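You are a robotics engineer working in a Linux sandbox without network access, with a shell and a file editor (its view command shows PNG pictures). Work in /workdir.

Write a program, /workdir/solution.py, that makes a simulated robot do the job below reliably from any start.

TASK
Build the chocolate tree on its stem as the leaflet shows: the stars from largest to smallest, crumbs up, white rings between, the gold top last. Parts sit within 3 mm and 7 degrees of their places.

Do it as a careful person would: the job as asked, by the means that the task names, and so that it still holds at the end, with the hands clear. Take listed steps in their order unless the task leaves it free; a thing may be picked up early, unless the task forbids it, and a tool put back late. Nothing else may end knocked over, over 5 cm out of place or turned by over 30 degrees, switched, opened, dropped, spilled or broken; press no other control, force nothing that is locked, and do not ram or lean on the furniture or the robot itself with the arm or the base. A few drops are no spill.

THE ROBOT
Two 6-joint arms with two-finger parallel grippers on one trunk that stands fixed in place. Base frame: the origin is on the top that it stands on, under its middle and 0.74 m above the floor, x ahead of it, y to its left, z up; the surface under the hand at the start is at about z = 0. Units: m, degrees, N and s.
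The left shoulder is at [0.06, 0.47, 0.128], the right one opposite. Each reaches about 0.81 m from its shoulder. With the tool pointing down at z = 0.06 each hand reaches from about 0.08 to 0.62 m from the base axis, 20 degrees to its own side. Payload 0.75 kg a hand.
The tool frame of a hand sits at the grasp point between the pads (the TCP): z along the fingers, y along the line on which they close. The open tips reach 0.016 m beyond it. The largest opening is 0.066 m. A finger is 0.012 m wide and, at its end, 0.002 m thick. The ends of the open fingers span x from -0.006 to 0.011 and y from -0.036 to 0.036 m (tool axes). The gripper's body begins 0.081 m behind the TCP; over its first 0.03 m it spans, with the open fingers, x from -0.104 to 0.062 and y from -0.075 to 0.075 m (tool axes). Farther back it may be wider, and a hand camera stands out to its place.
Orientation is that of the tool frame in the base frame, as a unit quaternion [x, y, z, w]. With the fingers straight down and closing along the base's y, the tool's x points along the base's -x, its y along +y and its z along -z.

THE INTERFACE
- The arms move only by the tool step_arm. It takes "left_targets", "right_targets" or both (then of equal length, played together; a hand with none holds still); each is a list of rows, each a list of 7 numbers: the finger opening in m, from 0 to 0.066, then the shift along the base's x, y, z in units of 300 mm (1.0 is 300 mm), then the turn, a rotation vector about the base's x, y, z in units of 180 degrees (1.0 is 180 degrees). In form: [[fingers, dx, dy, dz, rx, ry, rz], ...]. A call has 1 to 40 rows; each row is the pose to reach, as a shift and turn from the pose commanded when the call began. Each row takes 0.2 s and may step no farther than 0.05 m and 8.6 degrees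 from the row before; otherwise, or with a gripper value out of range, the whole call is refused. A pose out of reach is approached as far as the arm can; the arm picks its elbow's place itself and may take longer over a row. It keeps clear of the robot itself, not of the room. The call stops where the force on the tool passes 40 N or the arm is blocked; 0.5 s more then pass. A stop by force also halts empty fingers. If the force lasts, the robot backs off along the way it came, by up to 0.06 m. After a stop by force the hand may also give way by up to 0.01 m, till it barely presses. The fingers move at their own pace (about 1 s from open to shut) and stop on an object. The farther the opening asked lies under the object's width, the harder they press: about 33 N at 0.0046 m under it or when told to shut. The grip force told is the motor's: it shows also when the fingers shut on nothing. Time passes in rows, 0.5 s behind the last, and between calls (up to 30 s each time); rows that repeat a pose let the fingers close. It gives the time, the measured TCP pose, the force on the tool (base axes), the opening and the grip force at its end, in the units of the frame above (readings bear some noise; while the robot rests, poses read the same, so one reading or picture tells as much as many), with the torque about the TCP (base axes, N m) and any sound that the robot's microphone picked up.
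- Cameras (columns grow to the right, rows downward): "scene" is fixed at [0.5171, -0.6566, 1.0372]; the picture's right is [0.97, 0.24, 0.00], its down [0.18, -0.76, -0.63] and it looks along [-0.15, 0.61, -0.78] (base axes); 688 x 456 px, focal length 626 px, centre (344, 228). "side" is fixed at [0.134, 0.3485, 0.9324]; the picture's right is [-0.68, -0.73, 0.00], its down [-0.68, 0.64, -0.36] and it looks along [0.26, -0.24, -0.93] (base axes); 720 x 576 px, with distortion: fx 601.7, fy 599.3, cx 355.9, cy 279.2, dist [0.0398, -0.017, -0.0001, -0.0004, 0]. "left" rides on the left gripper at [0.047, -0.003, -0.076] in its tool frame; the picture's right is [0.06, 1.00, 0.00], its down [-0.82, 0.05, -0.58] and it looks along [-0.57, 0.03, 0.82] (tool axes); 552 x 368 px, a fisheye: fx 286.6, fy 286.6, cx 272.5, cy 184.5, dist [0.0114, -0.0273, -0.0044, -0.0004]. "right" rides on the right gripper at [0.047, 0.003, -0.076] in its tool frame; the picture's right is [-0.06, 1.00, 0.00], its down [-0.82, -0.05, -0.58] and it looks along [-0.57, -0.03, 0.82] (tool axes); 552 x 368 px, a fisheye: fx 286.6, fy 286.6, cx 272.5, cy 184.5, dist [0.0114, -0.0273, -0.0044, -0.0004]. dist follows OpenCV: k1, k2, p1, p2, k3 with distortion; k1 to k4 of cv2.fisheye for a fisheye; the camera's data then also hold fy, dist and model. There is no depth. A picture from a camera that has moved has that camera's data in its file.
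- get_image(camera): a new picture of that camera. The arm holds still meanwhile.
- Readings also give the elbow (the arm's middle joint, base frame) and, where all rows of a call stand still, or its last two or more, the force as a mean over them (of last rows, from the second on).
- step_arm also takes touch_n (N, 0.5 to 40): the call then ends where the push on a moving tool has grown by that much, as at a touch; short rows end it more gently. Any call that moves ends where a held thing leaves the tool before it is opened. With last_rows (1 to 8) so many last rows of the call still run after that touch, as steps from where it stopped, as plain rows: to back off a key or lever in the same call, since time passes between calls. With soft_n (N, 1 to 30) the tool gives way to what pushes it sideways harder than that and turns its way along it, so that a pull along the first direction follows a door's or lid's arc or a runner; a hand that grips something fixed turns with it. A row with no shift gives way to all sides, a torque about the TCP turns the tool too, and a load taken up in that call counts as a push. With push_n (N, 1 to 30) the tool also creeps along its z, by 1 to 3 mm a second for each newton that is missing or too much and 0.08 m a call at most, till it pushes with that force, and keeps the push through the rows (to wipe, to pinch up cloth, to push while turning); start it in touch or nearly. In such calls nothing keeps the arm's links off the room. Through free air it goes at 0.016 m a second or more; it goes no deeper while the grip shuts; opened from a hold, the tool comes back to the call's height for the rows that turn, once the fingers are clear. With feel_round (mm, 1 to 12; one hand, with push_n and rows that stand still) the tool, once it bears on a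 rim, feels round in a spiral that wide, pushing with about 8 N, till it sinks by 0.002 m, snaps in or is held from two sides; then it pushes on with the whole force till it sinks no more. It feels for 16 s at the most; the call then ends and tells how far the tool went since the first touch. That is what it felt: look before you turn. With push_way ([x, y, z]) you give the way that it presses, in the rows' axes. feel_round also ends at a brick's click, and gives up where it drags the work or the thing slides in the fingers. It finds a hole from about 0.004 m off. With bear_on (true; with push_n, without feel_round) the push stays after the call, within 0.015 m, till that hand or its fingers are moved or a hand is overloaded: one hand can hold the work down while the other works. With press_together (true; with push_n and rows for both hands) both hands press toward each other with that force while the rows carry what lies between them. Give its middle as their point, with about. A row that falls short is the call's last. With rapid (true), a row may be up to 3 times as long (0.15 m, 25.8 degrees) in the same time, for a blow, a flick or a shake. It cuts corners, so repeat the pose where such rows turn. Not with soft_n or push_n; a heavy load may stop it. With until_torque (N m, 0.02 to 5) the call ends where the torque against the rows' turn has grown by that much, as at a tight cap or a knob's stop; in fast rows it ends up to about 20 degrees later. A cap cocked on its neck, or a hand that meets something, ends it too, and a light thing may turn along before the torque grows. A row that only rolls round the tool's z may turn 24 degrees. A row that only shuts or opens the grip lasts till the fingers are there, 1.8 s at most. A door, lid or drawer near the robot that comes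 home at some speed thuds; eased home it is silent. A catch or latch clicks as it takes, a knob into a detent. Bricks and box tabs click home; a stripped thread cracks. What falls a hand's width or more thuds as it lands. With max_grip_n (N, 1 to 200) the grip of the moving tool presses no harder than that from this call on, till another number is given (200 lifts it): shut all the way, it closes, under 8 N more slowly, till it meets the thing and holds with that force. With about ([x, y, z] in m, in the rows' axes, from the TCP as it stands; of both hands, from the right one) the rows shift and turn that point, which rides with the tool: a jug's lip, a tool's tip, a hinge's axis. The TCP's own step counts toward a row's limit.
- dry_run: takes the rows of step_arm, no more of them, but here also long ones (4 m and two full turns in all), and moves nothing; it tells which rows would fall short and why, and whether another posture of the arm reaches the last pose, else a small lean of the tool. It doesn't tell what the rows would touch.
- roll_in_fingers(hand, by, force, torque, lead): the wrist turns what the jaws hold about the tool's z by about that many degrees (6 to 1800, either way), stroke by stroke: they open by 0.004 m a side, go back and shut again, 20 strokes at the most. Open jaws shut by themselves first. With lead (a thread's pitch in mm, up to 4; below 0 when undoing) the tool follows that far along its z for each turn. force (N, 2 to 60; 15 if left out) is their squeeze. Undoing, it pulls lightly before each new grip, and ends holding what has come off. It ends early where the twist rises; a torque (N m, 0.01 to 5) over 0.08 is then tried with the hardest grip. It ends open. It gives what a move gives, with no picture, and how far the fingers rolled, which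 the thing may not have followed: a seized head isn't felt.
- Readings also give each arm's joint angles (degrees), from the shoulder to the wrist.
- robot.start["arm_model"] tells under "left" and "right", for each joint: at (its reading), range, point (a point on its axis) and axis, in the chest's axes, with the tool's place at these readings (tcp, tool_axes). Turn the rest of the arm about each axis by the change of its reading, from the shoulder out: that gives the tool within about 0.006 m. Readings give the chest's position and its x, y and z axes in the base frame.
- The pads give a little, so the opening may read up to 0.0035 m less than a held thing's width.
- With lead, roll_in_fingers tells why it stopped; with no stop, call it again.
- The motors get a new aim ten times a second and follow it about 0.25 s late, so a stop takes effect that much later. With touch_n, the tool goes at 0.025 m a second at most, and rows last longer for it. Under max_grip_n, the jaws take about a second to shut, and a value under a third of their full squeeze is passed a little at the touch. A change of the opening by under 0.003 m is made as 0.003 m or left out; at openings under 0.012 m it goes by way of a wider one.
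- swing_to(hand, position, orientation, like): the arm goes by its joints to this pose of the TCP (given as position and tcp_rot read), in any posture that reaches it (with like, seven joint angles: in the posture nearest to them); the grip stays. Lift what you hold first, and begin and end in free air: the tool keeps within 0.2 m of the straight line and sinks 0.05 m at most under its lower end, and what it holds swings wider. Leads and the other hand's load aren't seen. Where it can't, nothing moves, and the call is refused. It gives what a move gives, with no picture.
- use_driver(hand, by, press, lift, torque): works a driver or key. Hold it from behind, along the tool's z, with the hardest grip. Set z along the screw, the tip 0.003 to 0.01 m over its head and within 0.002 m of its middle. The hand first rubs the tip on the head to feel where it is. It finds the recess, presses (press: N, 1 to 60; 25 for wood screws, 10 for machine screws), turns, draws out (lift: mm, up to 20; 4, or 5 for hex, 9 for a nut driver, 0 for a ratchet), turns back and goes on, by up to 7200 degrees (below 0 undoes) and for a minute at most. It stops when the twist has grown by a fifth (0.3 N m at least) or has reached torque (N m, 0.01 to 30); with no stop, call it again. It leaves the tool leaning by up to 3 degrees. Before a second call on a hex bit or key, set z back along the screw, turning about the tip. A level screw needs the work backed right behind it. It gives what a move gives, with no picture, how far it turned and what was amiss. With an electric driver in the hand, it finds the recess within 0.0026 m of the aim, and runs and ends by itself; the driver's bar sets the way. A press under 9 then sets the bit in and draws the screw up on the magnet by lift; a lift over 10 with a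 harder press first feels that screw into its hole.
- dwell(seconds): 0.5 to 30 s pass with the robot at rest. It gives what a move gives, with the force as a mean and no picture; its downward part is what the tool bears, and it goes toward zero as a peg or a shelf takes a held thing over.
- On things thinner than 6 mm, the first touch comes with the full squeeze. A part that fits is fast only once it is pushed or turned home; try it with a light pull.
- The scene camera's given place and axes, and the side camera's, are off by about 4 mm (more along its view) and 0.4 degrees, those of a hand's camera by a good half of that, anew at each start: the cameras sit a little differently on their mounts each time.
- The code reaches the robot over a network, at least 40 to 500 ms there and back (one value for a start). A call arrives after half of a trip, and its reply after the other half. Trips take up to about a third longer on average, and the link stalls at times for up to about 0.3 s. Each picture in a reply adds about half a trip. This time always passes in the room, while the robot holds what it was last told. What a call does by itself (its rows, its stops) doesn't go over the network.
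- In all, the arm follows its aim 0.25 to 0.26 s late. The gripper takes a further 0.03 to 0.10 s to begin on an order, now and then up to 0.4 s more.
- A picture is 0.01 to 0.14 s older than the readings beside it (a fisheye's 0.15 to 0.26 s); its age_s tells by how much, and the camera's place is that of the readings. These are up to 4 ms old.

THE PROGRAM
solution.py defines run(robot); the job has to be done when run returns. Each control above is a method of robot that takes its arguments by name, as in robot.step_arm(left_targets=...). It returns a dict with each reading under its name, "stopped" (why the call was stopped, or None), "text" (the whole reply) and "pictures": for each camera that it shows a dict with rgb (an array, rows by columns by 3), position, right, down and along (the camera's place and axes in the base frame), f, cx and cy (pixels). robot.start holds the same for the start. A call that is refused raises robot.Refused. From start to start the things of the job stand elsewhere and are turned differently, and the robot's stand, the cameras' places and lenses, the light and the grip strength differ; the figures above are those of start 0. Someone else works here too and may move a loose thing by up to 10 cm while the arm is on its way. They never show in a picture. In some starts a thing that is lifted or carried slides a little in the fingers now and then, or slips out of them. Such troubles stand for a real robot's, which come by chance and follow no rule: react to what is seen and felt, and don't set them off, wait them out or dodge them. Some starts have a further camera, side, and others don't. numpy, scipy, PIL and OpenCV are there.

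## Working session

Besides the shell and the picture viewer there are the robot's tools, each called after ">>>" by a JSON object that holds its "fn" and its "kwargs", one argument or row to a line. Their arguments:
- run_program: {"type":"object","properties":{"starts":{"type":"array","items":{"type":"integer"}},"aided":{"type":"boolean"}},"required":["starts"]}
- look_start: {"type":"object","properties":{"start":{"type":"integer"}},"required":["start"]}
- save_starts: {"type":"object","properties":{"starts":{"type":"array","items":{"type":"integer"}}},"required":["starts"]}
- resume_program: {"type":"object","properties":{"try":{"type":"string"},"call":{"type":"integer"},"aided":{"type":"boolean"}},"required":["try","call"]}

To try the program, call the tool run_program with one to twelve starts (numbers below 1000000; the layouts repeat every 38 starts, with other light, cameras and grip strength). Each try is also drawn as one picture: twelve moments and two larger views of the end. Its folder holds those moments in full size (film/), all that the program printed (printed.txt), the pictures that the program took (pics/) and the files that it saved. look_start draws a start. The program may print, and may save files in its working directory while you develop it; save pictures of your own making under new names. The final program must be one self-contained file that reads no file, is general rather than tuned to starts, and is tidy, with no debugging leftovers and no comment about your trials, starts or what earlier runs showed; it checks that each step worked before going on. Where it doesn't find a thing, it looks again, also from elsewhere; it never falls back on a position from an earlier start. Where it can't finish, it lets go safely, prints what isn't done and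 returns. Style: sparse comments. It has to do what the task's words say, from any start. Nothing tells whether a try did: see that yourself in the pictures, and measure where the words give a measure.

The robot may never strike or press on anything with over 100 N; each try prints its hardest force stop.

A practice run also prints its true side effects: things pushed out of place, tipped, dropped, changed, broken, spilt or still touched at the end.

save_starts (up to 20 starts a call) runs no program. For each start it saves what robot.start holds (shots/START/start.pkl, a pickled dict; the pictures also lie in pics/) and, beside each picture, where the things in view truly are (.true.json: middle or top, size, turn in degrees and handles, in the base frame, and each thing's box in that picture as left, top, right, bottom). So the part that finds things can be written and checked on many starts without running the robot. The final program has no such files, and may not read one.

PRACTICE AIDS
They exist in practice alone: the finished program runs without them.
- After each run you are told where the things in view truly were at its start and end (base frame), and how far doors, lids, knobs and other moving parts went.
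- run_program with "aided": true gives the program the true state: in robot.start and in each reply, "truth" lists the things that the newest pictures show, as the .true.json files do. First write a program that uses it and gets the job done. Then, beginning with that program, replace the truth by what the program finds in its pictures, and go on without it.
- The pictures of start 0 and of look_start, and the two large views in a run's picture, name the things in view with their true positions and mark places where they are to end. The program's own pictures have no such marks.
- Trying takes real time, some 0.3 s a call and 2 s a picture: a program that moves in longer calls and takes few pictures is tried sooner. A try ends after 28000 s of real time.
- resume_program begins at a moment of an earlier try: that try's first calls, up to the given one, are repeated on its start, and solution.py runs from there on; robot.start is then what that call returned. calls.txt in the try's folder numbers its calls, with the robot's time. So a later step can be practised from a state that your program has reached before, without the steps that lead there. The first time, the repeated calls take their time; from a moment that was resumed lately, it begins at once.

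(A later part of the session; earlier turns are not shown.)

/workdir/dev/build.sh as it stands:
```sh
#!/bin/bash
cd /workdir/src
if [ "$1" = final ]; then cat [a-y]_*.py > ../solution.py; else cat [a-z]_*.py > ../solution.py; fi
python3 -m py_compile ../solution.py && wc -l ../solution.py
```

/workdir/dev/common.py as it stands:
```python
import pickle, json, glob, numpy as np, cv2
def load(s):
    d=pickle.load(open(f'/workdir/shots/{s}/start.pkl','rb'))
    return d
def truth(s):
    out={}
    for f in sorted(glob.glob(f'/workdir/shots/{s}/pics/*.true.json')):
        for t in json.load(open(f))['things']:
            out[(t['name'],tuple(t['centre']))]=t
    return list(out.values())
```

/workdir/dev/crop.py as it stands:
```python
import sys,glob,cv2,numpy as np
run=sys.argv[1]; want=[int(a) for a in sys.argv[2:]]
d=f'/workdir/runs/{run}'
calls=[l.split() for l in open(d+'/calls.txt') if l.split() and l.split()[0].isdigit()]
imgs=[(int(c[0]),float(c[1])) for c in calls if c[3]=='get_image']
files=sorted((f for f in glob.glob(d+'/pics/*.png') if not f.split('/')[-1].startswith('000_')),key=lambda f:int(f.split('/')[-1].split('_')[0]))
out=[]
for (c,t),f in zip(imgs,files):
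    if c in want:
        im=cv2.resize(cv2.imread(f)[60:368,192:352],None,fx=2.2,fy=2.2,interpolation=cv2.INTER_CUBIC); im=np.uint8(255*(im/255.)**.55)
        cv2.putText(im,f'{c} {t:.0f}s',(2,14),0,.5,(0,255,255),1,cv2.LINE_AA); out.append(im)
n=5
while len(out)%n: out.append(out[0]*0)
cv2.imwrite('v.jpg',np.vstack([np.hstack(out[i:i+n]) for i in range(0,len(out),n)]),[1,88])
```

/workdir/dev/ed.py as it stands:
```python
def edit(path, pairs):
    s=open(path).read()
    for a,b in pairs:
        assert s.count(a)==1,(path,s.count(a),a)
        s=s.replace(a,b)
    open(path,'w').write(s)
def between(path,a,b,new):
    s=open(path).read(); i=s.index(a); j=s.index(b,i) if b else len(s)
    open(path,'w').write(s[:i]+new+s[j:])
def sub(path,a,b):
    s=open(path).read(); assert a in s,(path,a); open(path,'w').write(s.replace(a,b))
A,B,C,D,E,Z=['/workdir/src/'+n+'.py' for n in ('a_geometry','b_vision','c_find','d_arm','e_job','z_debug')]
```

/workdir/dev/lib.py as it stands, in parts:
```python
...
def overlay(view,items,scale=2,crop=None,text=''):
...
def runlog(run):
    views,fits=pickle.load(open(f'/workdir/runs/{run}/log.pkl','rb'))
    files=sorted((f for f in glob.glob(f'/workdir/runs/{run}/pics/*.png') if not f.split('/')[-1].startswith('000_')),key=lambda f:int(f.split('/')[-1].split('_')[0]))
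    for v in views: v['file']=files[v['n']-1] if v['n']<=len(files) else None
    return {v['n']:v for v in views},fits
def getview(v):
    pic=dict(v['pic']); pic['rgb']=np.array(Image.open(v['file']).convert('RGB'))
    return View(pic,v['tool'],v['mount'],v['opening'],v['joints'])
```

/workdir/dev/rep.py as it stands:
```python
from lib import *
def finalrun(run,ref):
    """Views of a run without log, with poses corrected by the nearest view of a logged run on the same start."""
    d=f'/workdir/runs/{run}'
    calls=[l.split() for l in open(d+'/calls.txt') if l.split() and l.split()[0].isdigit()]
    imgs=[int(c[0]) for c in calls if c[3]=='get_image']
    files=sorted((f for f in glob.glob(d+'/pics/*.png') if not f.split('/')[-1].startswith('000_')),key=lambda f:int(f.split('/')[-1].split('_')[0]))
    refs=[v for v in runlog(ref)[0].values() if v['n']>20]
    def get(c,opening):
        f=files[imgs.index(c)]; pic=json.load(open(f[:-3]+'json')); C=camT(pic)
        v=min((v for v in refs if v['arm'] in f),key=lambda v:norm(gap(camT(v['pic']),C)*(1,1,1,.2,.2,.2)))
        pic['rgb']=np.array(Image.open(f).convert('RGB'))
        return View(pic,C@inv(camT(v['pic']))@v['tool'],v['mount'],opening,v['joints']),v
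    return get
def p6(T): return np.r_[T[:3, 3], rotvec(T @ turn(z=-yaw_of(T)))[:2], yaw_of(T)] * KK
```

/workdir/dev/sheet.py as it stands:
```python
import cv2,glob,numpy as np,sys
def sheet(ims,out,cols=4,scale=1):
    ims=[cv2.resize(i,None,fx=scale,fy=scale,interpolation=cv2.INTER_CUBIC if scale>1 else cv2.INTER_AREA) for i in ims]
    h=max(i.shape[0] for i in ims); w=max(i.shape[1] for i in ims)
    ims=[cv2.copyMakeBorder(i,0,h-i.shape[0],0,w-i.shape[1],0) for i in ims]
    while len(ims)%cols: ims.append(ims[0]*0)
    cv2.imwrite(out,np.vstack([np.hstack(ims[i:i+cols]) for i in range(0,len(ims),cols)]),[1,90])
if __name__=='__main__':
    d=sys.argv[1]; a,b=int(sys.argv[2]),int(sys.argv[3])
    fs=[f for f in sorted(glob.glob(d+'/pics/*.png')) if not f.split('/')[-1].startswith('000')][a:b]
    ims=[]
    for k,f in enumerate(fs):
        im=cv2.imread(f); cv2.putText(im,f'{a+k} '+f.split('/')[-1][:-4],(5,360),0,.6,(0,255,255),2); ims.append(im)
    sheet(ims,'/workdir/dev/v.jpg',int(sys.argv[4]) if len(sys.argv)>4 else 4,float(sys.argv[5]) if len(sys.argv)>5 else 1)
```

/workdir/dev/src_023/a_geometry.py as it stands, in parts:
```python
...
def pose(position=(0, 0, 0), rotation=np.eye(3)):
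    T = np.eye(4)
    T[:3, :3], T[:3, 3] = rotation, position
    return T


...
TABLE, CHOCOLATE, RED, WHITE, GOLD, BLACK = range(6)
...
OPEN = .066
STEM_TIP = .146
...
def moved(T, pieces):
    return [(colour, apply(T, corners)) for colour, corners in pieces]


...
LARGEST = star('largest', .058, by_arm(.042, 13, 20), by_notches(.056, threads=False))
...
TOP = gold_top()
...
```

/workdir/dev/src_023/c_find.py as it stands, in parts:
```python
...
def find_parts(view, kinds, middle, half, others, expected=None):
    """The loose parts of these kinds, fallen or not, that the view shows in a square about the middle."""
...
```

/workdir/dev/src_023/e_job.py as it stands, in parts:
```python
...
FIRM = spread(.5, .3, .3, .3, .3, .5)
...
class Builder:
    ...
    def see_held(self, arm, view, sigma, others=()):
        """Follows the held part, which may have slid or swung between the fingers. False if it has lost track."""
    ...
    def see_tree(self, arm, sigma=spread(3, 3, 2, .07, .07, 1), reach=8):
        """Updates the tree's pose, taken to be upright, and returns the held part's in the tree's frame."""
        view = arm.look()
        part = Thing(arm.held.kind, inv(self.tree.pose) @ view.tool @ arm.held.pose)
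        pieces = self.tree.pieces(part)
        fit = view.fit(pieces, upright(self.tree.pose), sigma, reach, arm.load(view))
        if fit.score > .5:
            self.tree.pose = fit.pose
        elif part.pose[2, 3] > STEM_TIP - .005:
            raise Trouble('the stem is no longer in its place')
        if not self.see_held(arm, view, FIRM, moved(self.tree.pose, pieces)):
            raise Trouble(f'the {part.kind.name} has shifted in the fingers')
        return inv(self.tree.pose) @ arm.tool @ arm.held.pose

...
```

```bash
cd /workdir/dev; python3 crop.py 024_start188 511 514 519 522 528 554 558 560 563 569; cat t21.py | head -60
```

```text
from rep import *
get=finalrun('019_start173','020_start173')
class A: pass
b=Builder.__new__(Builder); b.tree=Tree()
view,v=get(255,.0147)
b.tree.pose=v['tree']; K={k.name:k for k,_ in ORDER}; b.tree.stack=[Thing(K[n],T) for n,T in v['stack'][:4]]
print(v['held'][0],len(v['stack']))
arm=A(); arm.held=Thing(MEDIUM,v['held'][1]); arm.grip=MEDIUM.grips[0]; arm.holds=lambda:True; arm.load=lambda view:moved(view.tool,arm.held.pieces())
_fit=View.fit
def fit(s,pieces,guess,*a):
    r=_fit(s,pieces,guess,*a); print('     fit c%d n%d s%.2f'%(pieces[0][0],r.points,r.score),gap(guess,r.pose)*KK); return r
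View.fit=fit
view,_=get(247,.0147); b.see_held(arm,view,spread(2,2,1,1,1,3))
out=[]
for c,sig,reach in ((251,spread(15,15,10,1,1,4),20),(255,spread(3,3,2,.2,.2,1),8),(257,spread(3,3,2,.3,.3,1),8),(263,spread(3,3,2,.3,.3,1),8),(266,spread(3,3,2,.3,.3,1),8),(297,spread(15,15,10,1,1,4),20)):
    view,_=get(c,.0147); arm.look=lambda:view; arm.tool=view.tool
    part=b.see_tree(arm,sig,reach); print(c,'part',p6(part),'tree',p6(b.tree.pose),'tool',p6(view.tool@turn(y=np.pi)))
    pcs=moved(b.tree.pose,b.tree.pieces(Thing(MEDIUM,part)))
    out.append(overlay(view,[(pcs,arm.load(view)),(arm.load(view),pcs)],2)[:,330:760])
cv2.imwrite('v.jpg',np.uint8(255*(np.hstack(out[:4])/255.)**.7))
```

View /workdir/dev/v.jpg

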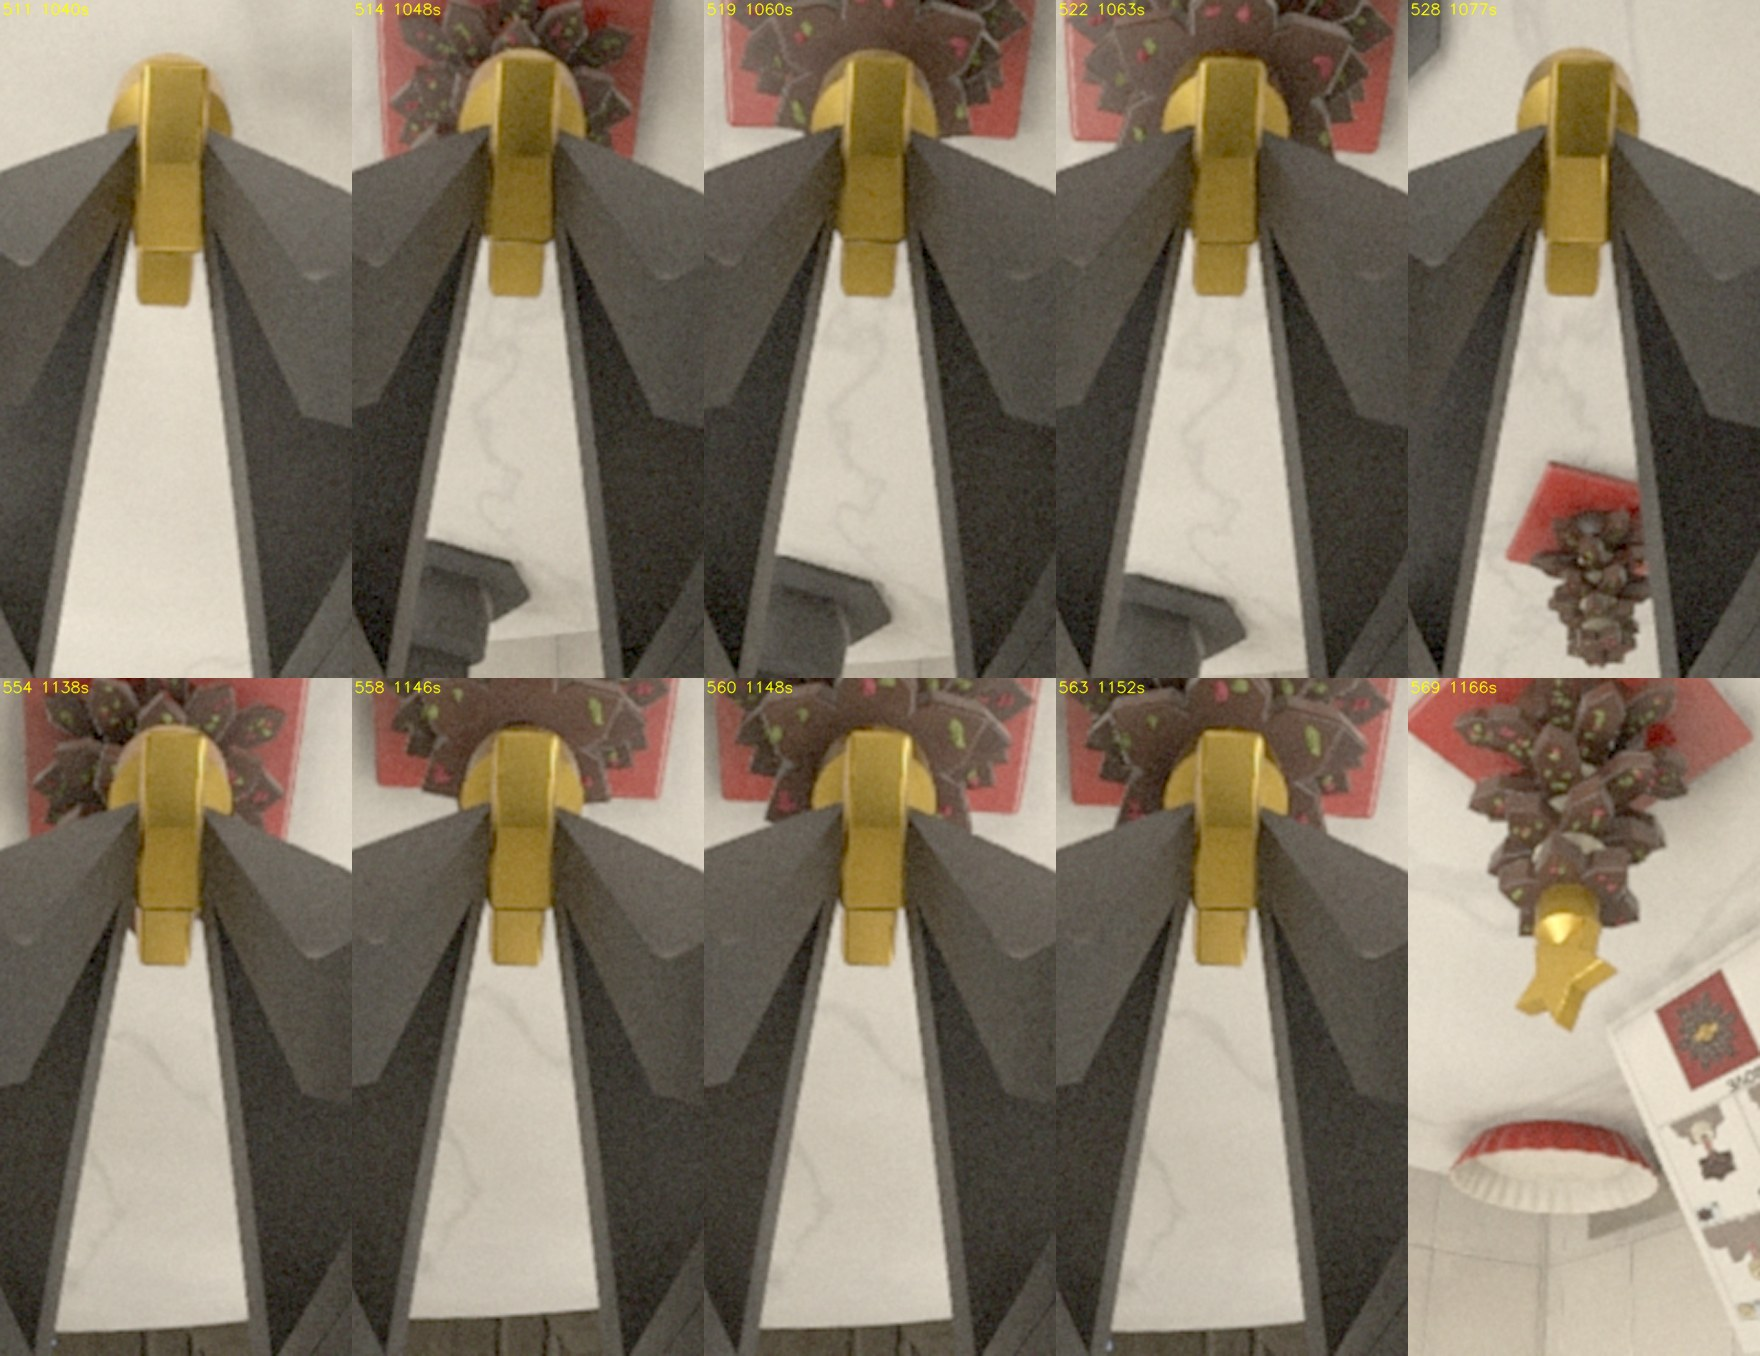

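```bash
cd /workdir/dev; ./build.sh; cat rep.py
```

```text
1679 ../solution.py
from lib import *
def finalrun(run,ref):
    """Views of a run without log, with poses corrected by the nearest view of a logged run on the same start."""
    d=f'/workdir/runs/{run}'
    calls=[l.split() for l in open(d+'/calls.txt') if l.split() and l.split()[0].isdigit()]
    imgs=[int(c[0]) for c in calls if c[3]=='get_image']
    files=sorted((f for f in glob.glob(d+'/pics/*.png') if not f.split('/')[-1].startswith('000_')),key=lambda f:int(f.split('/')[-1].split('_')[0]))
    refs=[v for v in runlog(ref)[0].values() if v['n']>20]
    def get(c,opening):
        f=files[imgs.index(c)]; pic=json.load(open(f[:-3]+'json')); C=camT(pic)
        v=min((v for v in refs if v['arm'] in f),key=lambda v:norm(gap(camT(v['pic']),C)*(1,1,1,.2,.2,.2)))
        pic['rgb']=np.array(Image.open(f).convert('RGB'))
        return View(pic,C@inv(camT(v['pic']))@v['tool'],v['mount'],opening,v['joints']),v
    return get
def p6(T): return np.r_[T[:3, 3], rotvec(T @ turn(z=-yaw_of(T)))[:2], yaw_of(T)] * KK
```

>>> {"fn": "run_program", "kwargs": {
  "starts": [188,180,1001,1002,1003,1004],
  "aided": true
}}

```text
start 188: the program ran to its end; ended at 957 s after 475 calls; force stops 0; side effects: none; picture: runs/025_start188/film.png
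truly, at the start (base frame, m): chocolate tree stem middle [0.286, 0.038, 0.073], turned -107.0 degrees; largest chocolate star middle [0.119, 0.095, 0.006], turned -74.0 degrees; white chocolate ring middle [0.409, 0.142, 0.006], turned -77.0 degrees; large chocolate star middle [0.225, -0.12, 0.006], turned -77.0 degrees; white chocolate ring middle [0.354, -0.101, 0.006], turned 169.0 degrees; medium chocolate star middle [0.157, 0.297, 0.006], turned -77.0 degrees; white chocolate ring middle [0.327, 0.263, 0.006], turned 73.0 degrees; small chocolate star middle [0.115, -0.239, 0.006], turned 96.0 degrees; white chocolate ring middle [0.401, -0.154, 0.006], turned -115.0 degrees; smallest chocolate star middle [0.257, 0.275, 0.006], turned -43.0 degrees; gold tree top middle [0.373, -0.223, 0.026], turned -51.0 degrees; tree leaflet middle [0.568, 0.005, 0.133], turned -97.0 degrees; pie dish middle [0.56, -0.48, 0.023], turned -90.0 degrees
truly, at the end (base frame, m): chocolate tree stem middle [0.286, 0.038, 0.073], turned -107.0 degrees; largest chocolate star middle [0.286, 0.038, 0.036], turned -47.0 degrees; white chocolate ring middle [0.285, 0.038, 0.07], turned -23.0 degrees; large chocolate star middle [0.286, 0.038, 0.059], turned -77.0 degrees; white chocolate ring middle [0.286, 0.038, 0.116], turned -178.0 degrees; medium chocolate star middle [0.285, 0.038, 0.081], turned 13.0 degrees; white chocolate ring middle [0.286, 0.038, 0.047], turned 98.0 degrees; small chocolate star middle [0.285, 0.037, 0.104], turned 44.0 degrees; white chocolate ring middle [0.285, 0.038, 0.093], turned -82.0 degrees; smallest chocolate star middle [0.286, 0.038, 0.127], turned -46.0 degrees; gold tree top middle [0.286, 0.037, 0.158], turned -106.0 degrees;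 pie dish middle [0.56, -0.48, 0.023], turned -90.0 degrees
stack 10 t 956.8 troubles None

start 180: the program ran to its end; ended at 1385 s after 590 calls; force stops 0; side effects: none; picture: runs/025_start180/film.png
truly, at the start (base frame, m): chocolate tree stem middle [0.332, 0.092, 0.073], turned -87.0 degrees; largest chocolate star middle [0.165, 0.183, 0.006], turned -93.0 degrees; white chocolate ring middle [0.268, 0.219, 0.006], turned -56.0 degrees; large chocolate star middle [0.143, -0.011, 0.006], turned -113.0 degrees; white chocolate ring middle [0.4, -0.031, 0.006], turned 148.0 degrees; medium chocolate star middle [0.152, 0.341, 0.006], turned -27.0 degrees; white chocolate ring middle [0.399, 0.282, 0.006], turned -42.0 degrees; small chocolate star middle [0.305, -0.153, 0.006], turned 95.0 degrees; white chocolate ring middle [0.347, -0.021, 0.006], turned -106.0 degrees; smallest chocolate star middle [0.392, 0.433, 0.006], turned -27.0 degrees; gold tree top middle [0.411, -0.207, 0.026], turned -62.0 degrees; tree leaflet middle [0.602, 0.085, 0.133], turned -73.0 degrees
truly, at the end (base frame, m): chocolate tree stem middle [0.332, 0.092, 0.073], turned -87.0 degrees; largest chocolate star middle [0.332, 0.092, 0.036], turned -26.0 degrees; white chocolate ring middle [0.332, 0.092, 0.047], turned -61.0 degrees; large chocolate star middle [0.332, 0.092, 0.059], turned -57.0 degrees; white chocolate ring middle [0.332, 0.092, 0.116], turned 178.0 degrees; medium chocolate star middle [0.332, 0.092, 0.081], turned 33.0 degrees; white chocolate ring middle [0.332, 0.092, 0.07], turned -126.0 degrees; small chocolate star middle [0.332, 0.092, 0.104], turned -177.0 degrees; white chocolate ring middle [0.332, 0.092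, 0.093], turned 8.0 degrees; smallest chocolate star middle [0.332, 0.092, 0.127], turned -26.0 degrees; gold tree top middle [0.332, 0.092, 0.158], turned -86.0 degrees
stack 10 t 1384.4 troubles ['the right arm stopped: stopped in row 6 (right hand): the held thing l']

start 1001: the program ran to its end; ended at 1026 s after 486 calls; force stops 0; side effects: none; picture: runs/025_start1001/film.png
truly, at the start (base frame, m): chocolate tree stem middle [0.173, -0.004, 0.073], turned -89.0 degrees; largest chocolate star middle [0.158, 0.15, 0.006], turned -93.0 degrees; white chocolate ring middle [0.262, 0.114, 0.006], turned -69.0 degrees; large chocolate star middle [0.057, -0.143, 0.006], turned -79.0 degrees; white chocolate ring middle [0.264, -0.148, 0.006], turned -125.0 degrees; medium chocolate star middle [0.161, 0.288, 0.006], turned -31.0 degrees; white chocolate ring middle [0.254, 0.183, 0.006], turned -96.0 degrees; small chocolate star middle [0.05, -0.283, 0.006], turned -62.0 degrees; white chocolate ring middle [0.194, -0.147, 0.006], turned -82.0 degrees; smallest chocolate star middle [0.377, 0.34, 0.006], turned 114.0 degrees; gold tree top middle [0.279, -0.287, 0.026], turned -89.0 degrees; tree leaflet middle [0.475, -0.051, 0.133], turned -105.0 degrees
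truly, at the end (base frame, m): chocolate tree stem middle [0.173, -0.003, 0.073], turned -89.0 degrees; largest chocolate star middle [0.173, -0.003, 0.036], turned -89.0 degrees; white chocolate ring middle [0.173, -0.003, 0.093], turned -79.0 degrees; large chocolate star middle [0.173, -0.003, 0.059], turned -119.0 degrees; white chocolate ring middle [0.173, -0.003, 0.047], turned -116.0 degrees; medium chocolate star middle [0.173, -0.003, 0.081], turned -29.0 degrees; white chocolate ring middle [0.173, -0.003, 0.116], turned -145.0 degrees; small chocolate star middle [0.174, -0.003, 0.104], turned -59.0 degrees; white chocolate ring middle [0.173, -0.003, 0.07], turned -70.0 degrees; smallest chocolate star middle [0.173, -0.003, 0.127], turned 31.0 degrees; gold tree top middle [0.173, -0.003, 0.158], turned -89.0 degrees; cereal bowl middle [0.56, 0.51, 0.034], turned -90.0 degrees; pie dish middle [0.51, -0.53, 0.023], turned -90.0 degrees; tree leaflet middle [0.475, -0.051, 0.133], turned -105.0 degrees
stack 10 t 1025.9 troubles ['the largest star is no longer in its place']

start 1002: the program ran to its end; ended at 929 s after 459 calls; force stops 0; side effects: none; picture: runs/025_start1002/film.png
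truly, at the start (base frame, m): chocolate tree stem middle [0.242, 0.007, 0.073], turned -85.0 degrees; largest chocolate star middle [0.23, 0.15, 0.006], turned -90.0 degrees; white chocolate ring middle [0.359, -0.006, 0.006], turned -108.0 degrees; large chocolate star middle [0.244, -0.123, 0.006], turned -178.0 degrees; white chocolate ring middle [0.33, -0.147, 0.006], turned 19.0 degrees; medium chocolate star middle [0.14, 0.29, 0.006], turned -25.0 degrees; white chocolate ring middle [0.332, 0.139, 0.006], turned -157.0 degrees; small chocolate star middle [0.245, -0.264, 0.006], turned -172.0 degrees; white chocolate ring middle [0.372, -0.225, 0.006], turned -65.0 degrees; smallest chocolate star middle [0.314, 0.309, 0.006], turned -20.0 degrees; gold tree top middle [0.324, -0.314, 0.026], turned -92.0 degrees; tree leaflet middle [0.55, 0.091, 0.133], turned -72.0 degrees
truly, at the end (base frame, m): chocolate tree stem middle [0.242, 0.006, 0.073], turned -85.0 degrees; largest chocolate star middle [0.242, 0.006, 0.036], turned -85.0 degrees; white chocolate ring middle [0.241, 0.007, 0.116], turned -135.0 degrees; large chocolate star middle [0.241, 0.007, 0.059], turned -175.0 degrees; white chocolate ring middle [0.241, 0.007, 0.093], turned 31.0 degrees; medium chocolate star middle [0.241, 0.007, 0.081], turned -86.0 degrees; white chocolate ring middle [0.241, 0.007, 0.047], turned -167.0 degrees; small chocolate star middle [0.241, 0.007, 0.104], turned -115.0 degrees; white chocolate ring middle [0.242, 0.007, 0.07], turned -11.0 degrees; smallest chocolate star middle [0.241, 0.006, 0.127], turned -26.0 degrees; gold tree top middle [0.242, 0.007, 0.158], turned -85.0 degrees
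stack 10 t 928.9 troubles None

start 1003: the program ran to its end; ended at 1287 s after 594 calls; force stops 0; side effects: none; picture: runs/025_start1003/film.png
truly, at the start (base frame, m): chocolate tree stem middle [0.286, 0.054, 0.073], turned 86.0 degrees; largest chocolate star middle [0.113, 0.189, 0.006], turned -63.0 degrees; white chocolate ring middle [0.246, 0.161, 0.006], turned -100.0 degrees; large chocolate star middle [0.235, -0.121, 0.006], turned -19.0 degrees; white chocolate ring middle [0.343, -0.081, 0.006], turned -93.0 degrees; medium chocolate star middle [0.251, 0.269, 0.006], turned -67.0 degrees; white chocolate ring middle [0.351, 0.186, 0.006], turned -80.0 degrees; small chocolate star middle [0.238, -0.277, 0.006], turned -16.0 degrees; white chocolate ring middle [0.326, -0.144, 0.006], turned -86.0 degrees; smallest chocolate star middle [0.234, 0.425, 0.006], turned -101.0 degrees; gold tree top middle [0.382, -0.169, 0.026], turned -97.0 degrees; tree leaflet middle [0.549, 0.132, 0.133], turned -106.0 degrees; pie dish middle [0.56, -0.48, 0.023], turned -90.0 degrees
truly, at the end (base frame, m): chocolate tree stem middle [0.286, 0.054, 0.073], turned 86.0 degrees; largest chocolate star middle [0.286, 0.055, 0.036], turned 26.0 degrees; white chocolate ring middle [0.286, 0.055, 0.07], turned -53.0 degrees; large chocolate star middle [0.286, 0.055, 0.059], turned -4.0 degrees; white chocolate ring middle [0.286, 0.055, 0.093], turned -107.0 degrees; medium chocolate star middle [0.286, 0.055, 0.081], turned -33.0 degrees; white chocolate ring middle [0.286, 0.055, 0.047], turned -96.0 degrees; small chocolate star middle [0.286, 0.055, 0.104], turned -64.0 degrees; white chocolate ring middle [0.286, 0.055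, 0.116], turned -39.0 degrees; smallest chocolate star middle [0.286, 0.054, 0.127], turned -94.0 degrees; gold tree top middle [0.286, 0.054, 0.158], turned -94.0 degrees; pie dish middle [0.56, -0.48, 0.023], turned -90.0 degrees
stack 10 t 1286.8 troubles ['the largest star is no longer in its place']

start 1004: the program ran to its end; ended at 1311 s after 611 calls; force stops 0; side effects: none; picture: runs/025_start1004/film.png
truly, at the start (base frame, m): chocolate tree stem middle [0.285, 0.04, 0.073], turned -92.0 degrees; largest chocolate star middle [0.222, 0.187, 0.006], turned -86.0 degrees; white chocolate ring middle [0.42, 0.075, 0.006], turned -119.0 degrees; large chocolate star middle [0.204, -0.118, 0.006], turned -100.0 degrees; white chocolate ring middle [0.316, -0.082, 0.006], turned 122.0 degrees; medium chocolate star middle [0.202, 0.322, 0.006], turned -32.0 degrees; white chocolate ring middle [0.377, 0.2, 0.006], turned 100.0 degrees; small chocolate star middle [0.177, -0.281, 0.006], turned -68.0 degrees; white chocolate ring middle [0.319, -0.196, 0.006], turned -121.0 degrees; smallest chocolate star middle [0.349, 0.311, 0.006], turned 130.0 degrees; gold tree top middle [0.277, -0.253, 0.026], turned 111.0 degrees; tree leaflet middle [0.581, 0.002, 0.133], turned -96.0 degrees
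truly, at the end (base frame, m): chocolate tree stem middle [0.284, 0.04, 0.073], turned -92.0 degrees; largest chocolate star middle [0.284, 0.04, 0.036], turned -91.0 degrees; large chocolate star middle [0.284, 0.04, 0.059], turned -122.0 degrees; white chocolate ring middle [0.284, 0.04, 0.093], turned 83.0 degrees; medium chocolate star middle [0.285, 0.04, 0.081], turned -151.0 degrees; white chocolate ring middle [0.285, 0.04, 0.047], turned 102.0 degrees; small chocolate star middle [0.284, 0.04, 0.104], turned -122.0 degrees; white chocolate ring middle [0.284, 0.04, 0.116], turned -105.0 degrees; smallest chocolate star middle [0.284, 0.04, 0.127], turned 148.0 degrees; gold tree top middle [0.284, 0.04, 0.158], turned 89.0 degrees; pie dish middle [0.56, -0.48, 0.023], turned -90.0 degrees
stack 10 t 1311.3 troubles ['the white ring is no longer in its place', 'the gold top has shifted in the fingers']
```

```bash
cd /workdir/runs; n=$(grep -n "PLAN.*gold top" 025_start1004/log.txt | tail -1 | cut -d: -f1); tail -n +$n 025_start1004/log.txt | cut -c1-140; echo; for d in 02[235]_*; do echo "$d: $(grep 'see_held c4' $d/log.txt | awk '{print $6}' | tr -d s | tr '\n' ' ')"; done
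```

```text
 1136 PLAN call 531 gold top left 0.009 tilt 0 cost 0.7 [130.2   0.5] False 
 1163    settle [ 0.2  0.3  2.4 -0.6  0.1  0.1]
 1163    #139 take_hold c4 n92 s0.93 [-0.1 -0.1  0.7 -0.1 -0.1 -0.3]
 1164    grip 0.03 0.0304 0.0 [-1.1  0.1 -1.2  0.2 -0.2  0. ]
 1171    sink True 4 [0.6 0.1 0.3] F [ 0.  -2.1  3.8]
 1172    grip 0.0 0.0084 28.3 [-0.4  0.1 -1.3  0.1  0.4 -0.7]
 1174    #140 see_held c4 n63 s0.97 [ 0.7 -0.9  0.2  0.8  0.1  0.1]
 1174  held off nominal [ 0.5 -0.  -0.1 -0.1  1.2 -0.4]
 1179 TRUTH gold tree top [289.  79. 222.] 88.0 2
 1182    #141 see_tree c2 n254 s0.91 [-0.4  1.4  0.6  0.  -0.   0.1]
 1182    #141 see_held c4 n63 s0.97 [-0.  -0.   0.1  0.1  0.   0. ]
 1182   part in tree [ 51.1  -2.4 185.7  -0.6   1.2 179.9] F [0.3 0.  2.5]
 1184 TRUTH gold tree top [284.  40. 186.] 89.0 1
 1191    settle [ 0.  -0.7 -1.  -0.  -0.1  0.2]
 1191    #142 see_tree c2 n289 s0.92 [ 0.3  0.1  1.   0.  -0.1  0.1]
 1191    #142 see_held c4 n63 s0.90 [ 0. -0. -0.  0.  0.  0.]
 1191   part in tree [  -0.8   -0.1  152.    -0.     0.  -179.8] F [ 0.9 -1.3  3.8]
 1193    sink True 1 [-0.6  0.   1. ] F [ 2.5 -5.9  6. ]
 1193    #143 see_tree c2 n300 s0.92 [-0.3 -0.3  0.3  0.  -0.1 -0.1]
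 1193    #143 see_held c4 n63 s0.51 [-0.  -0.5 -0.2 -0.2  0.1  0.1]
 1193   part in tree [   0.3    0.4  136.8    0.3   -0.3 -179.8] F [ 2.5 -5.9  6. ]
 1197    sink True 2 [ 0.1 -0.2 -0.5] F [ 4.2 -7.4  6.8]
 1197    #144 see_tree c2 n299 s0.92 [ 0.1 -0.1 -0.1  0.  -0.1  0. ]
 1197    #144 see_held c4 n62 s0.34 [-0.  -0.9 -0.1 -0.2  0.   0. ]
 1197 TROUBLE call 560 the gold top has shifted in the fingers
 1200 TRUTH gold tree top [285.  38. 248.] 89.0 1
 1204    grip 0.066 0.0661 0.0 [-0.   0.  -0.1  0.   0.  -0. ]
 1209 TRUTH gold tree top [257. 436. 303.] 89.0 9
 1215 TRUTH gold tree top [254. 328. 293.] 89.0 11
 1220 TRUTH gold tree top [252. 217. 291.] 89.0 11
 1227 TRUTH gold tree top [250. 107. 291.] 89.0 11
 1235 TRUTH gold tree top [256. 437. 296.] 89.0 9
 1255 map []
 1267 TRUTH gold tree top [287.  89. 204.] 89.0 2
 1270    #152 see_tree c2 n253 s0.90 [ 0.7 -0.2 -0.2  0.  -0.  -0.2]
 1270    #152 see_held c4 n64 s0.70 [ 0.1 -0.3 -0.1 -0.   0.   0.1]
 1270   part in tree [  48.7    0.7  174.1   -0.3    1.8 -180. ] F [-2.1  3.8 -0.7]
 1284    settle [-0.9  1.1  0.6  0.   0.2  0. ]
 1284    #153 see_tree c2 n287 s0.95 [-0.2  0.5  0.2  0.  -0.   0.1]
 1284    #153 see_held c4 n65 s0.77 [-0.  -0.2 -0.2 -0.1 -0.   0.1]
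 1284   part in tree [   0.4    0.8  154.3    0.2    0.1 -180. ] F [ 1.4 -1.8  5. ]
 1286    sink True 1 [ 0.5 -0.7  2.8] F [ 1.5 -3.6  5.4]
 1286    #154 see_tree c2 n297 s0.92 [ 0.6 -0.2  0.2  0.  -0.1  0. ]
 1286    #154 see_held c4 n64 s0.70 [-0.  -0.1 -0.2 -0.2 -0.   0.1]
 1286   part in tree [  -0.8   -0.   138.4    0.1    0.2 -179.8] F [ 1.5 -3.6  5.4]
 1288    sink True 1 [-0.7  0.  -0.5] F [  6.3 -12.3  11.1]
 1288    #155 see_tree c2 n290 s0.92 [-0.4 -0.1  0.1  0.  -0.1  0. ]
 1288    #155 see_held c4 n64 s0.69 [-0.  -0.1 -0.1 -0.2 -0.   0.1]
 1288   part in tree [  -0.     0.4  132.7    0.2    0.2 -179.7] F [  6.3 -12.3  11.1]
 1290 TRUTH gold tree top [284.  40. 158.] 89.0 0
 1290    grip 0.032 0.0323 0.1 [-0.4  0.2 -1.7  0.   0.2  0. ]
 1298    #156 see_stack c2 n341 s0.96 [ 0.4 -1.2 -1.8  0.3  0.1 -0.2]
 1298    #156 measure c4 n69 s0.93 [-0.3 -0.   0.3  0.2 -0.2  1.4]
 1298    #156 measure c1 n65 s0.97 [ 0.2  0.5 -0.1 -0.4  0.  -0.1]
 1298    #156 measure c1 n34 s0.97 [-0.1 -0.1  0.4  0.2  0.2 -0.2]
 1298    #156 measure c1 n34 s0.94 [ 0.2  0.3 -0.  -0.  -0.1  0.3]
 1298    #156 measure c1 n22 s1.00 [-0.  0. -0.  0. -0. -0.]
 1298    #156 measure c1 n37 s1.00 [-0.2 -0.1  0.4 -0.2 -0.1 -0.1]
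 1298  STACK True [0.4, -0.6, 0.7, -0.2, 0.0, 1.4]
 1298  INSPECT True 10 [  0.    0.  132.    0.    0.    1.4] tree [285.   39.6  -1.5   0.3   0.1  88.2]
 1302    grip 0.066 0.0661 0.0 [ 0.  -0.2  0.2  0.  -0.  -0. ]
 1304    grip 0.066 0.0661 0.0 [-0.   0.  -0.1  0.   0.  -0. ]
 1311 real 1577.7828001976013 cpu 107.551787621 pics 156 calls 611

022_start24: 0.94 0.96 0.88 0.83 0.79 0.79 0.53 0.51 
022_start27: 0.88 0.88 0.86 0.85 0.82 0.86 0.63 0.61 
022_start28: 0.87 0.87 0.89 0.88 0.78 0.80 0.83 0.79 
022_start31: 0.91 0.88 0.95 0.95 0.86 0.88 0.69 0.67 
022_start32: 0.97 0.96 0.95 0.93 0.76 
022_start33: 0.95 0.94 0.95 0.92 0.91 
023_start100: 0.97 0.97 0.90 0.83 0.82 0.77 0.76 
023_start101: 0.94 0.99 0.94 0.62 0.61 
023_start102: 0.90 0.66 0.91 0.81 0.79 
023_start103: 0.93 0.90 0.88 0.91 0.75 0.79 0.78 0.80 
023_start104: 0.88 0.88 0.93 0.92 0.82 0.76 0.76 
023_start105: 0.85 0.88 0.85 0.61 0.83 0.73 0.75 
023_start106: 0.96 0.53 0.94 0.71 0.70 
023_start107: 0.93 0.90 0.95 0.95 0.94 0.76 0.71 
023_start108: 0.97 0.51 0.91 0.93 0.90 0.71 
023_start109: 0.87 0.90 0.88 0.85 0.79 0.73 0.76 
023_start110: 0.98 0.97 0.95 0.94 0.95 0.89 0.78 
023_start111: 0.86 0.91 0.86 0.80 0.78 
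025_start1001: 0.94 0.94 0.83 0.78 0.87 0.68 0.63 
025_start1002: 0.97 0.98 0.90 0.91 0.92 0.88 0.66 
025_start1003: 0.89 0.90 0.91 0.89 0.80 0.80 0.76 0.78 
025_start1004: 0.85 0.75 0.97 0.97 0.90 0.51 0.34 0.70 0.77 0.70 0.69 
025_start180: 0.88 0.58 0.88 0.91 0.79 0.79 0.82 0.79 
025_start188: 0.90 0.87 0.89 0.36 0.90 0.81 0.74 
```

```bash
cd /workdir/dev; cat > t31.py <<'EOF'
from lib import *
out=[]
for run,ns in (('025_start1004',(141,142,143,144,155)),('025_start188',None),('022_start24',None)):
    views,fits=runlog(run); F=[f for f in fits if f[1]=='see_held' and f[2][0][0]==GOLD]
    F=[f for f in F if f[0] in ns] if ns else F[-5:]
    for n,_,pieces,others,score in F:
        view=getview(views[n]); im=overlay(view,[(pieces,others)],scale=4,crop=(np.array([272,135]),0),text='') if 0 else overlay(view,[(pieces,others)],scale=4)
        im=im[60*4:215*4,222*4:322*4].copy(); im=np.uint8(255*(im/255.)**.7); cv2.putText(im,f'{run[-4:]} {n} {score:.2f}',(4,20),0,.7,(0,255,255),2); out.append(im)
cv2.imwrite('v.jpg',cv2.resize(np.vstack([np.hstack(out[i:i+5]) for i in range(0,15,5)]),None,fx=.8,fy=.8,interpolation=cv2.INTER_AREA),[1,90])
EOF
python3 t31.py
```

```text
(no output)
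```

View /workdir/dev/v.jpg

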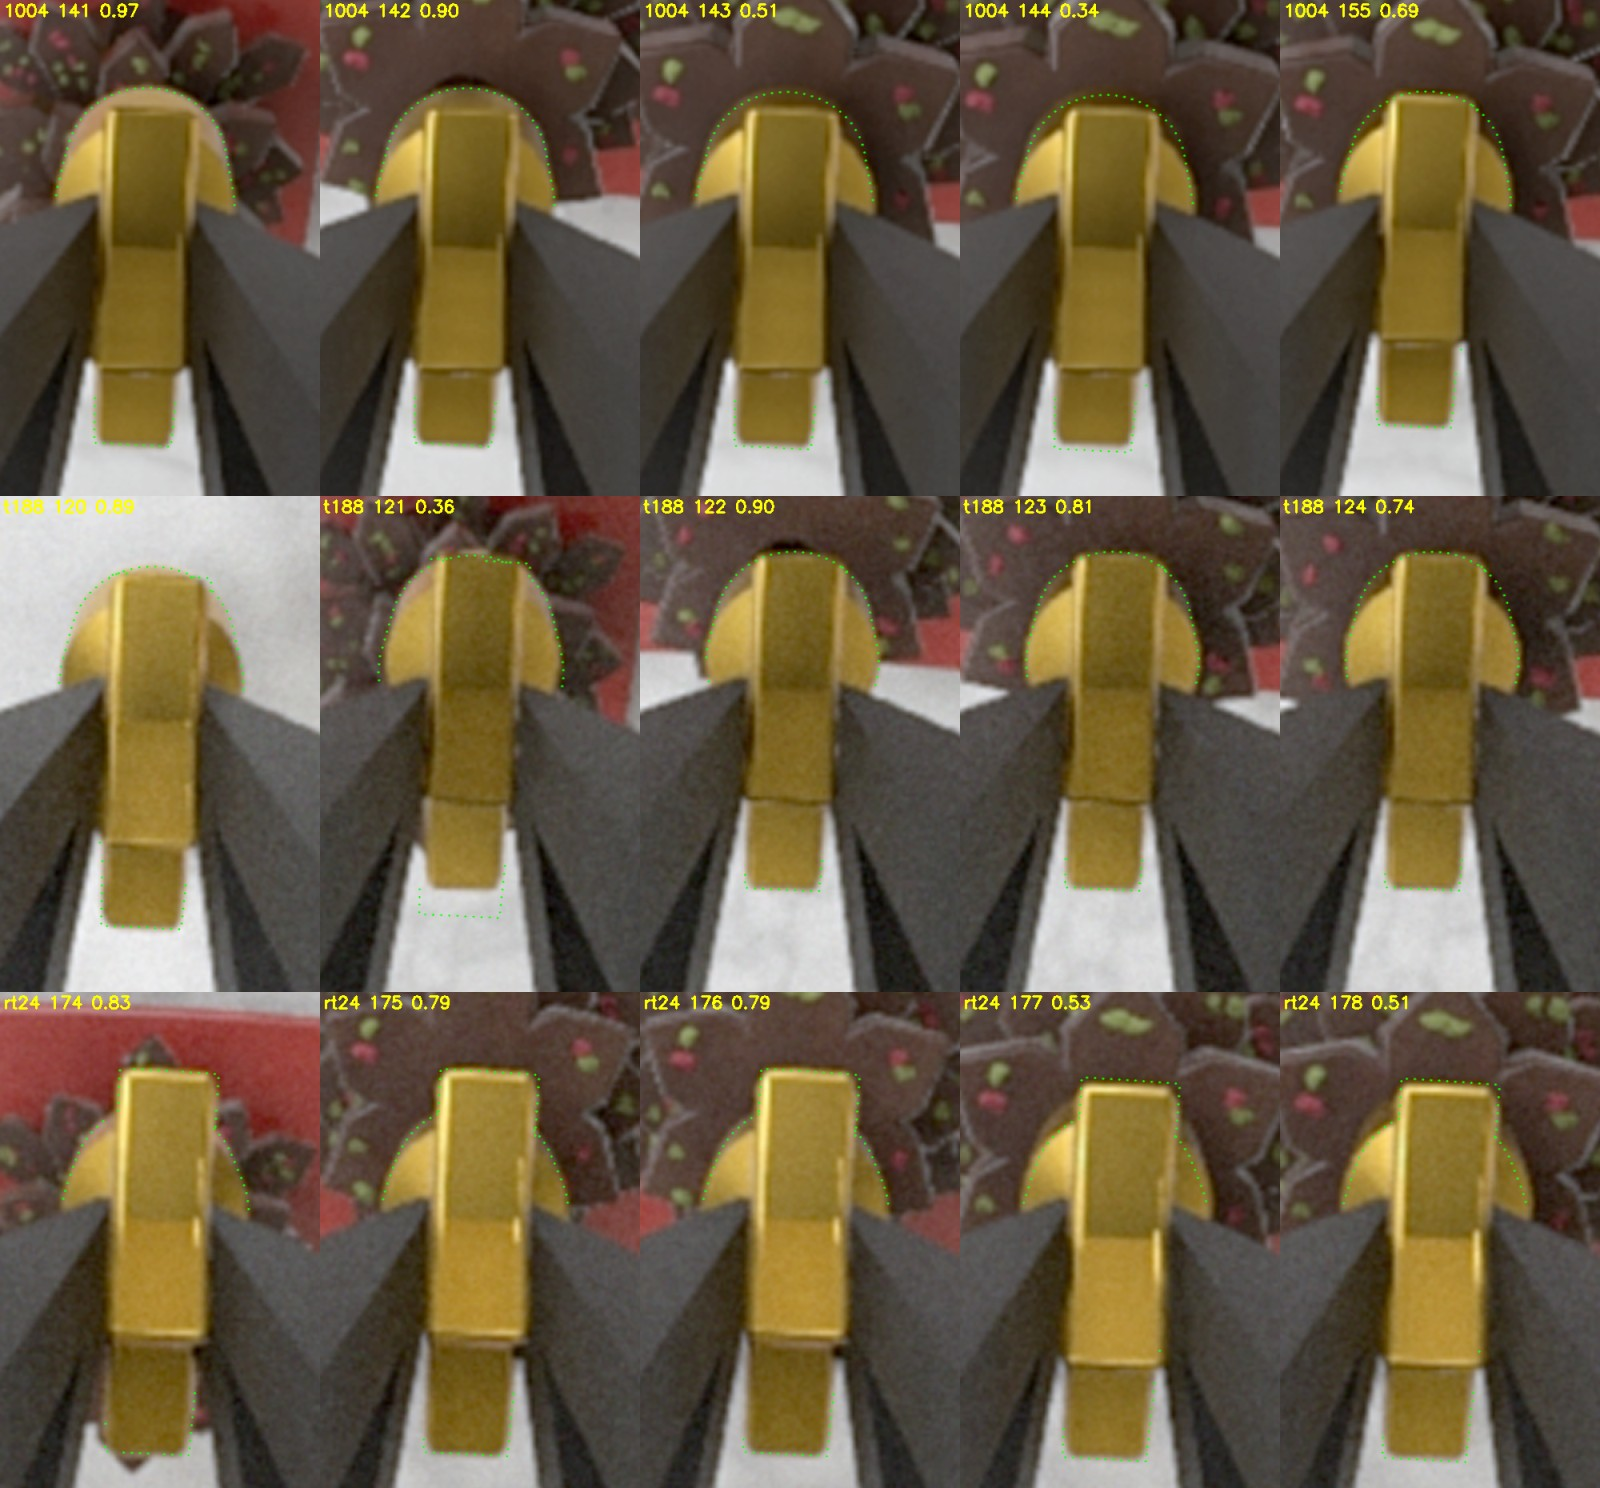

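```bash
cd /workdir/dev; cat > p3.py <<'EOF'
from ed import *
edit(E, [
("""        if not self.see_held(arm, view, FIRM, moved(self.tree.pose, pieces)):
""", """        mirrors_the_chocolate = part.kind is TOP and part.pose[2, 3] < STEM_TIP
        if not mirrors_the_chocolate and not self.see_held(arm, view, FIRM, moved(self.tree.pose, pieces)):
"""),
])
EOF
python3 p3.py; ./build.sh; cat > t32.py <<'EOF'
from rep import *
get=finalrun('024_start188','025_start188')
for c in (68,71,84,109):
    view,v=get(c,OPEN)
    print(c,[(t.kind.name,t.kind.fallen,p6(t.pose)[[0,1,5]],round(t.score,2)) for t in find_parts(view,[LARGEST],view.eye,.4,[])])
EOF
python3 t32.py
```

```text
1680 ../solution.py
68 [('largest star', False, array([117.05,  93.89,  44.76]), 0.99)]
71 [('largest star', False, array([118.69,  93.96,  45.08]), 0.94)]
84 [('largest star', False, array([ 85.6 , 112.9 ,  44.27]), 0.99)]
109 [('largest star', False, array([123.74, 106.16,  46.19]), 0.9)]
```

```bash
cd /workdir/dev; ./build.sh final; wc -l /workdir/solution.py; awk 'length>120' /workdir/solution.py | head; diff final_024.py /workdir/solution.py; python3 -m pyflakes /workdir/solution.py 2>&1 | head; ls /workdir /workdir/dev
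```

```text
1468 ../solution.py
1468 /workdir/solution.py
1275c1275,1276
<         if not self.see_held(arm, view, FIRM, moved(self.tree.pose, pieces)):
---
>         mirrors_the_chocolate = part.kind is TOP and part.pose[2, 3] < STEM_TIP
>         if not mirrors_the_chocolate and not self.see_held(arm, view, FIRM, moved(self.tree.pose, pieces)):
python3.13: No module named pyflakes
/workdir:
__pycache__
dev
pics
runs
shots
solution.py
src
start0

/workdir/dev:
an1.py
an2.pkl
an2.py
an3.py
an4.py
an5.py
an6.pkl
an6.py
an7.py
an8.py
base.py
build.sh
chk.py
common.py
cr.py
crop.py
crumbs.py
desc.py
e1.py
e2.py
e3.py
e4.py
ed.py
exp1.py
fin.py
final_019.py
final_024.py
leaf.py
lib.py
mode.py
o0.txt
o1.txt
o2.txt
p1.py
p2.py
p3.py
pics.py
q1.py
q2.py
q3.py
q4.py
q5.py
q6.py
q7.py
q8.py
r1.pkl
r2.pkl
r24_0.pkl
r24_1.pkl
reg.py
rel.py
rep.py
sc.py
sheet.py
sheet_hand.jpg
sheet_scene_0.jpg
sheet_scene_1.jpg
sheet_scene_2.jpg
sheet_scene_3.jpg
sheet_side_0.jpg
sheet_side_1.jpg
sheet_side_2.jpg
sheet_side_3.jpg
show.py
show2.py
slides.py
src_008
src_011
src_014
src_015
src_016
src_017
src_018
src_021
src_023
t1.py
t10.py
t11.py
t12.py
t13.py
t14.py
t15.py
t16.py
t17.py
t18.py
t19.py
t2.py
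t20.py
t21.py
t22.py
t23.py
t24.py
t25.py
t26.py
t27.py
t28.py
t29.pkl
t29.py
t3.py
t30.py
t31.py
t32.py
t4.py
t5.py
t6.py
t7.py
t8.py
t9.py
v.jpg
v.png
v0.jpg
vis0.py
why.py
yaws.py
```

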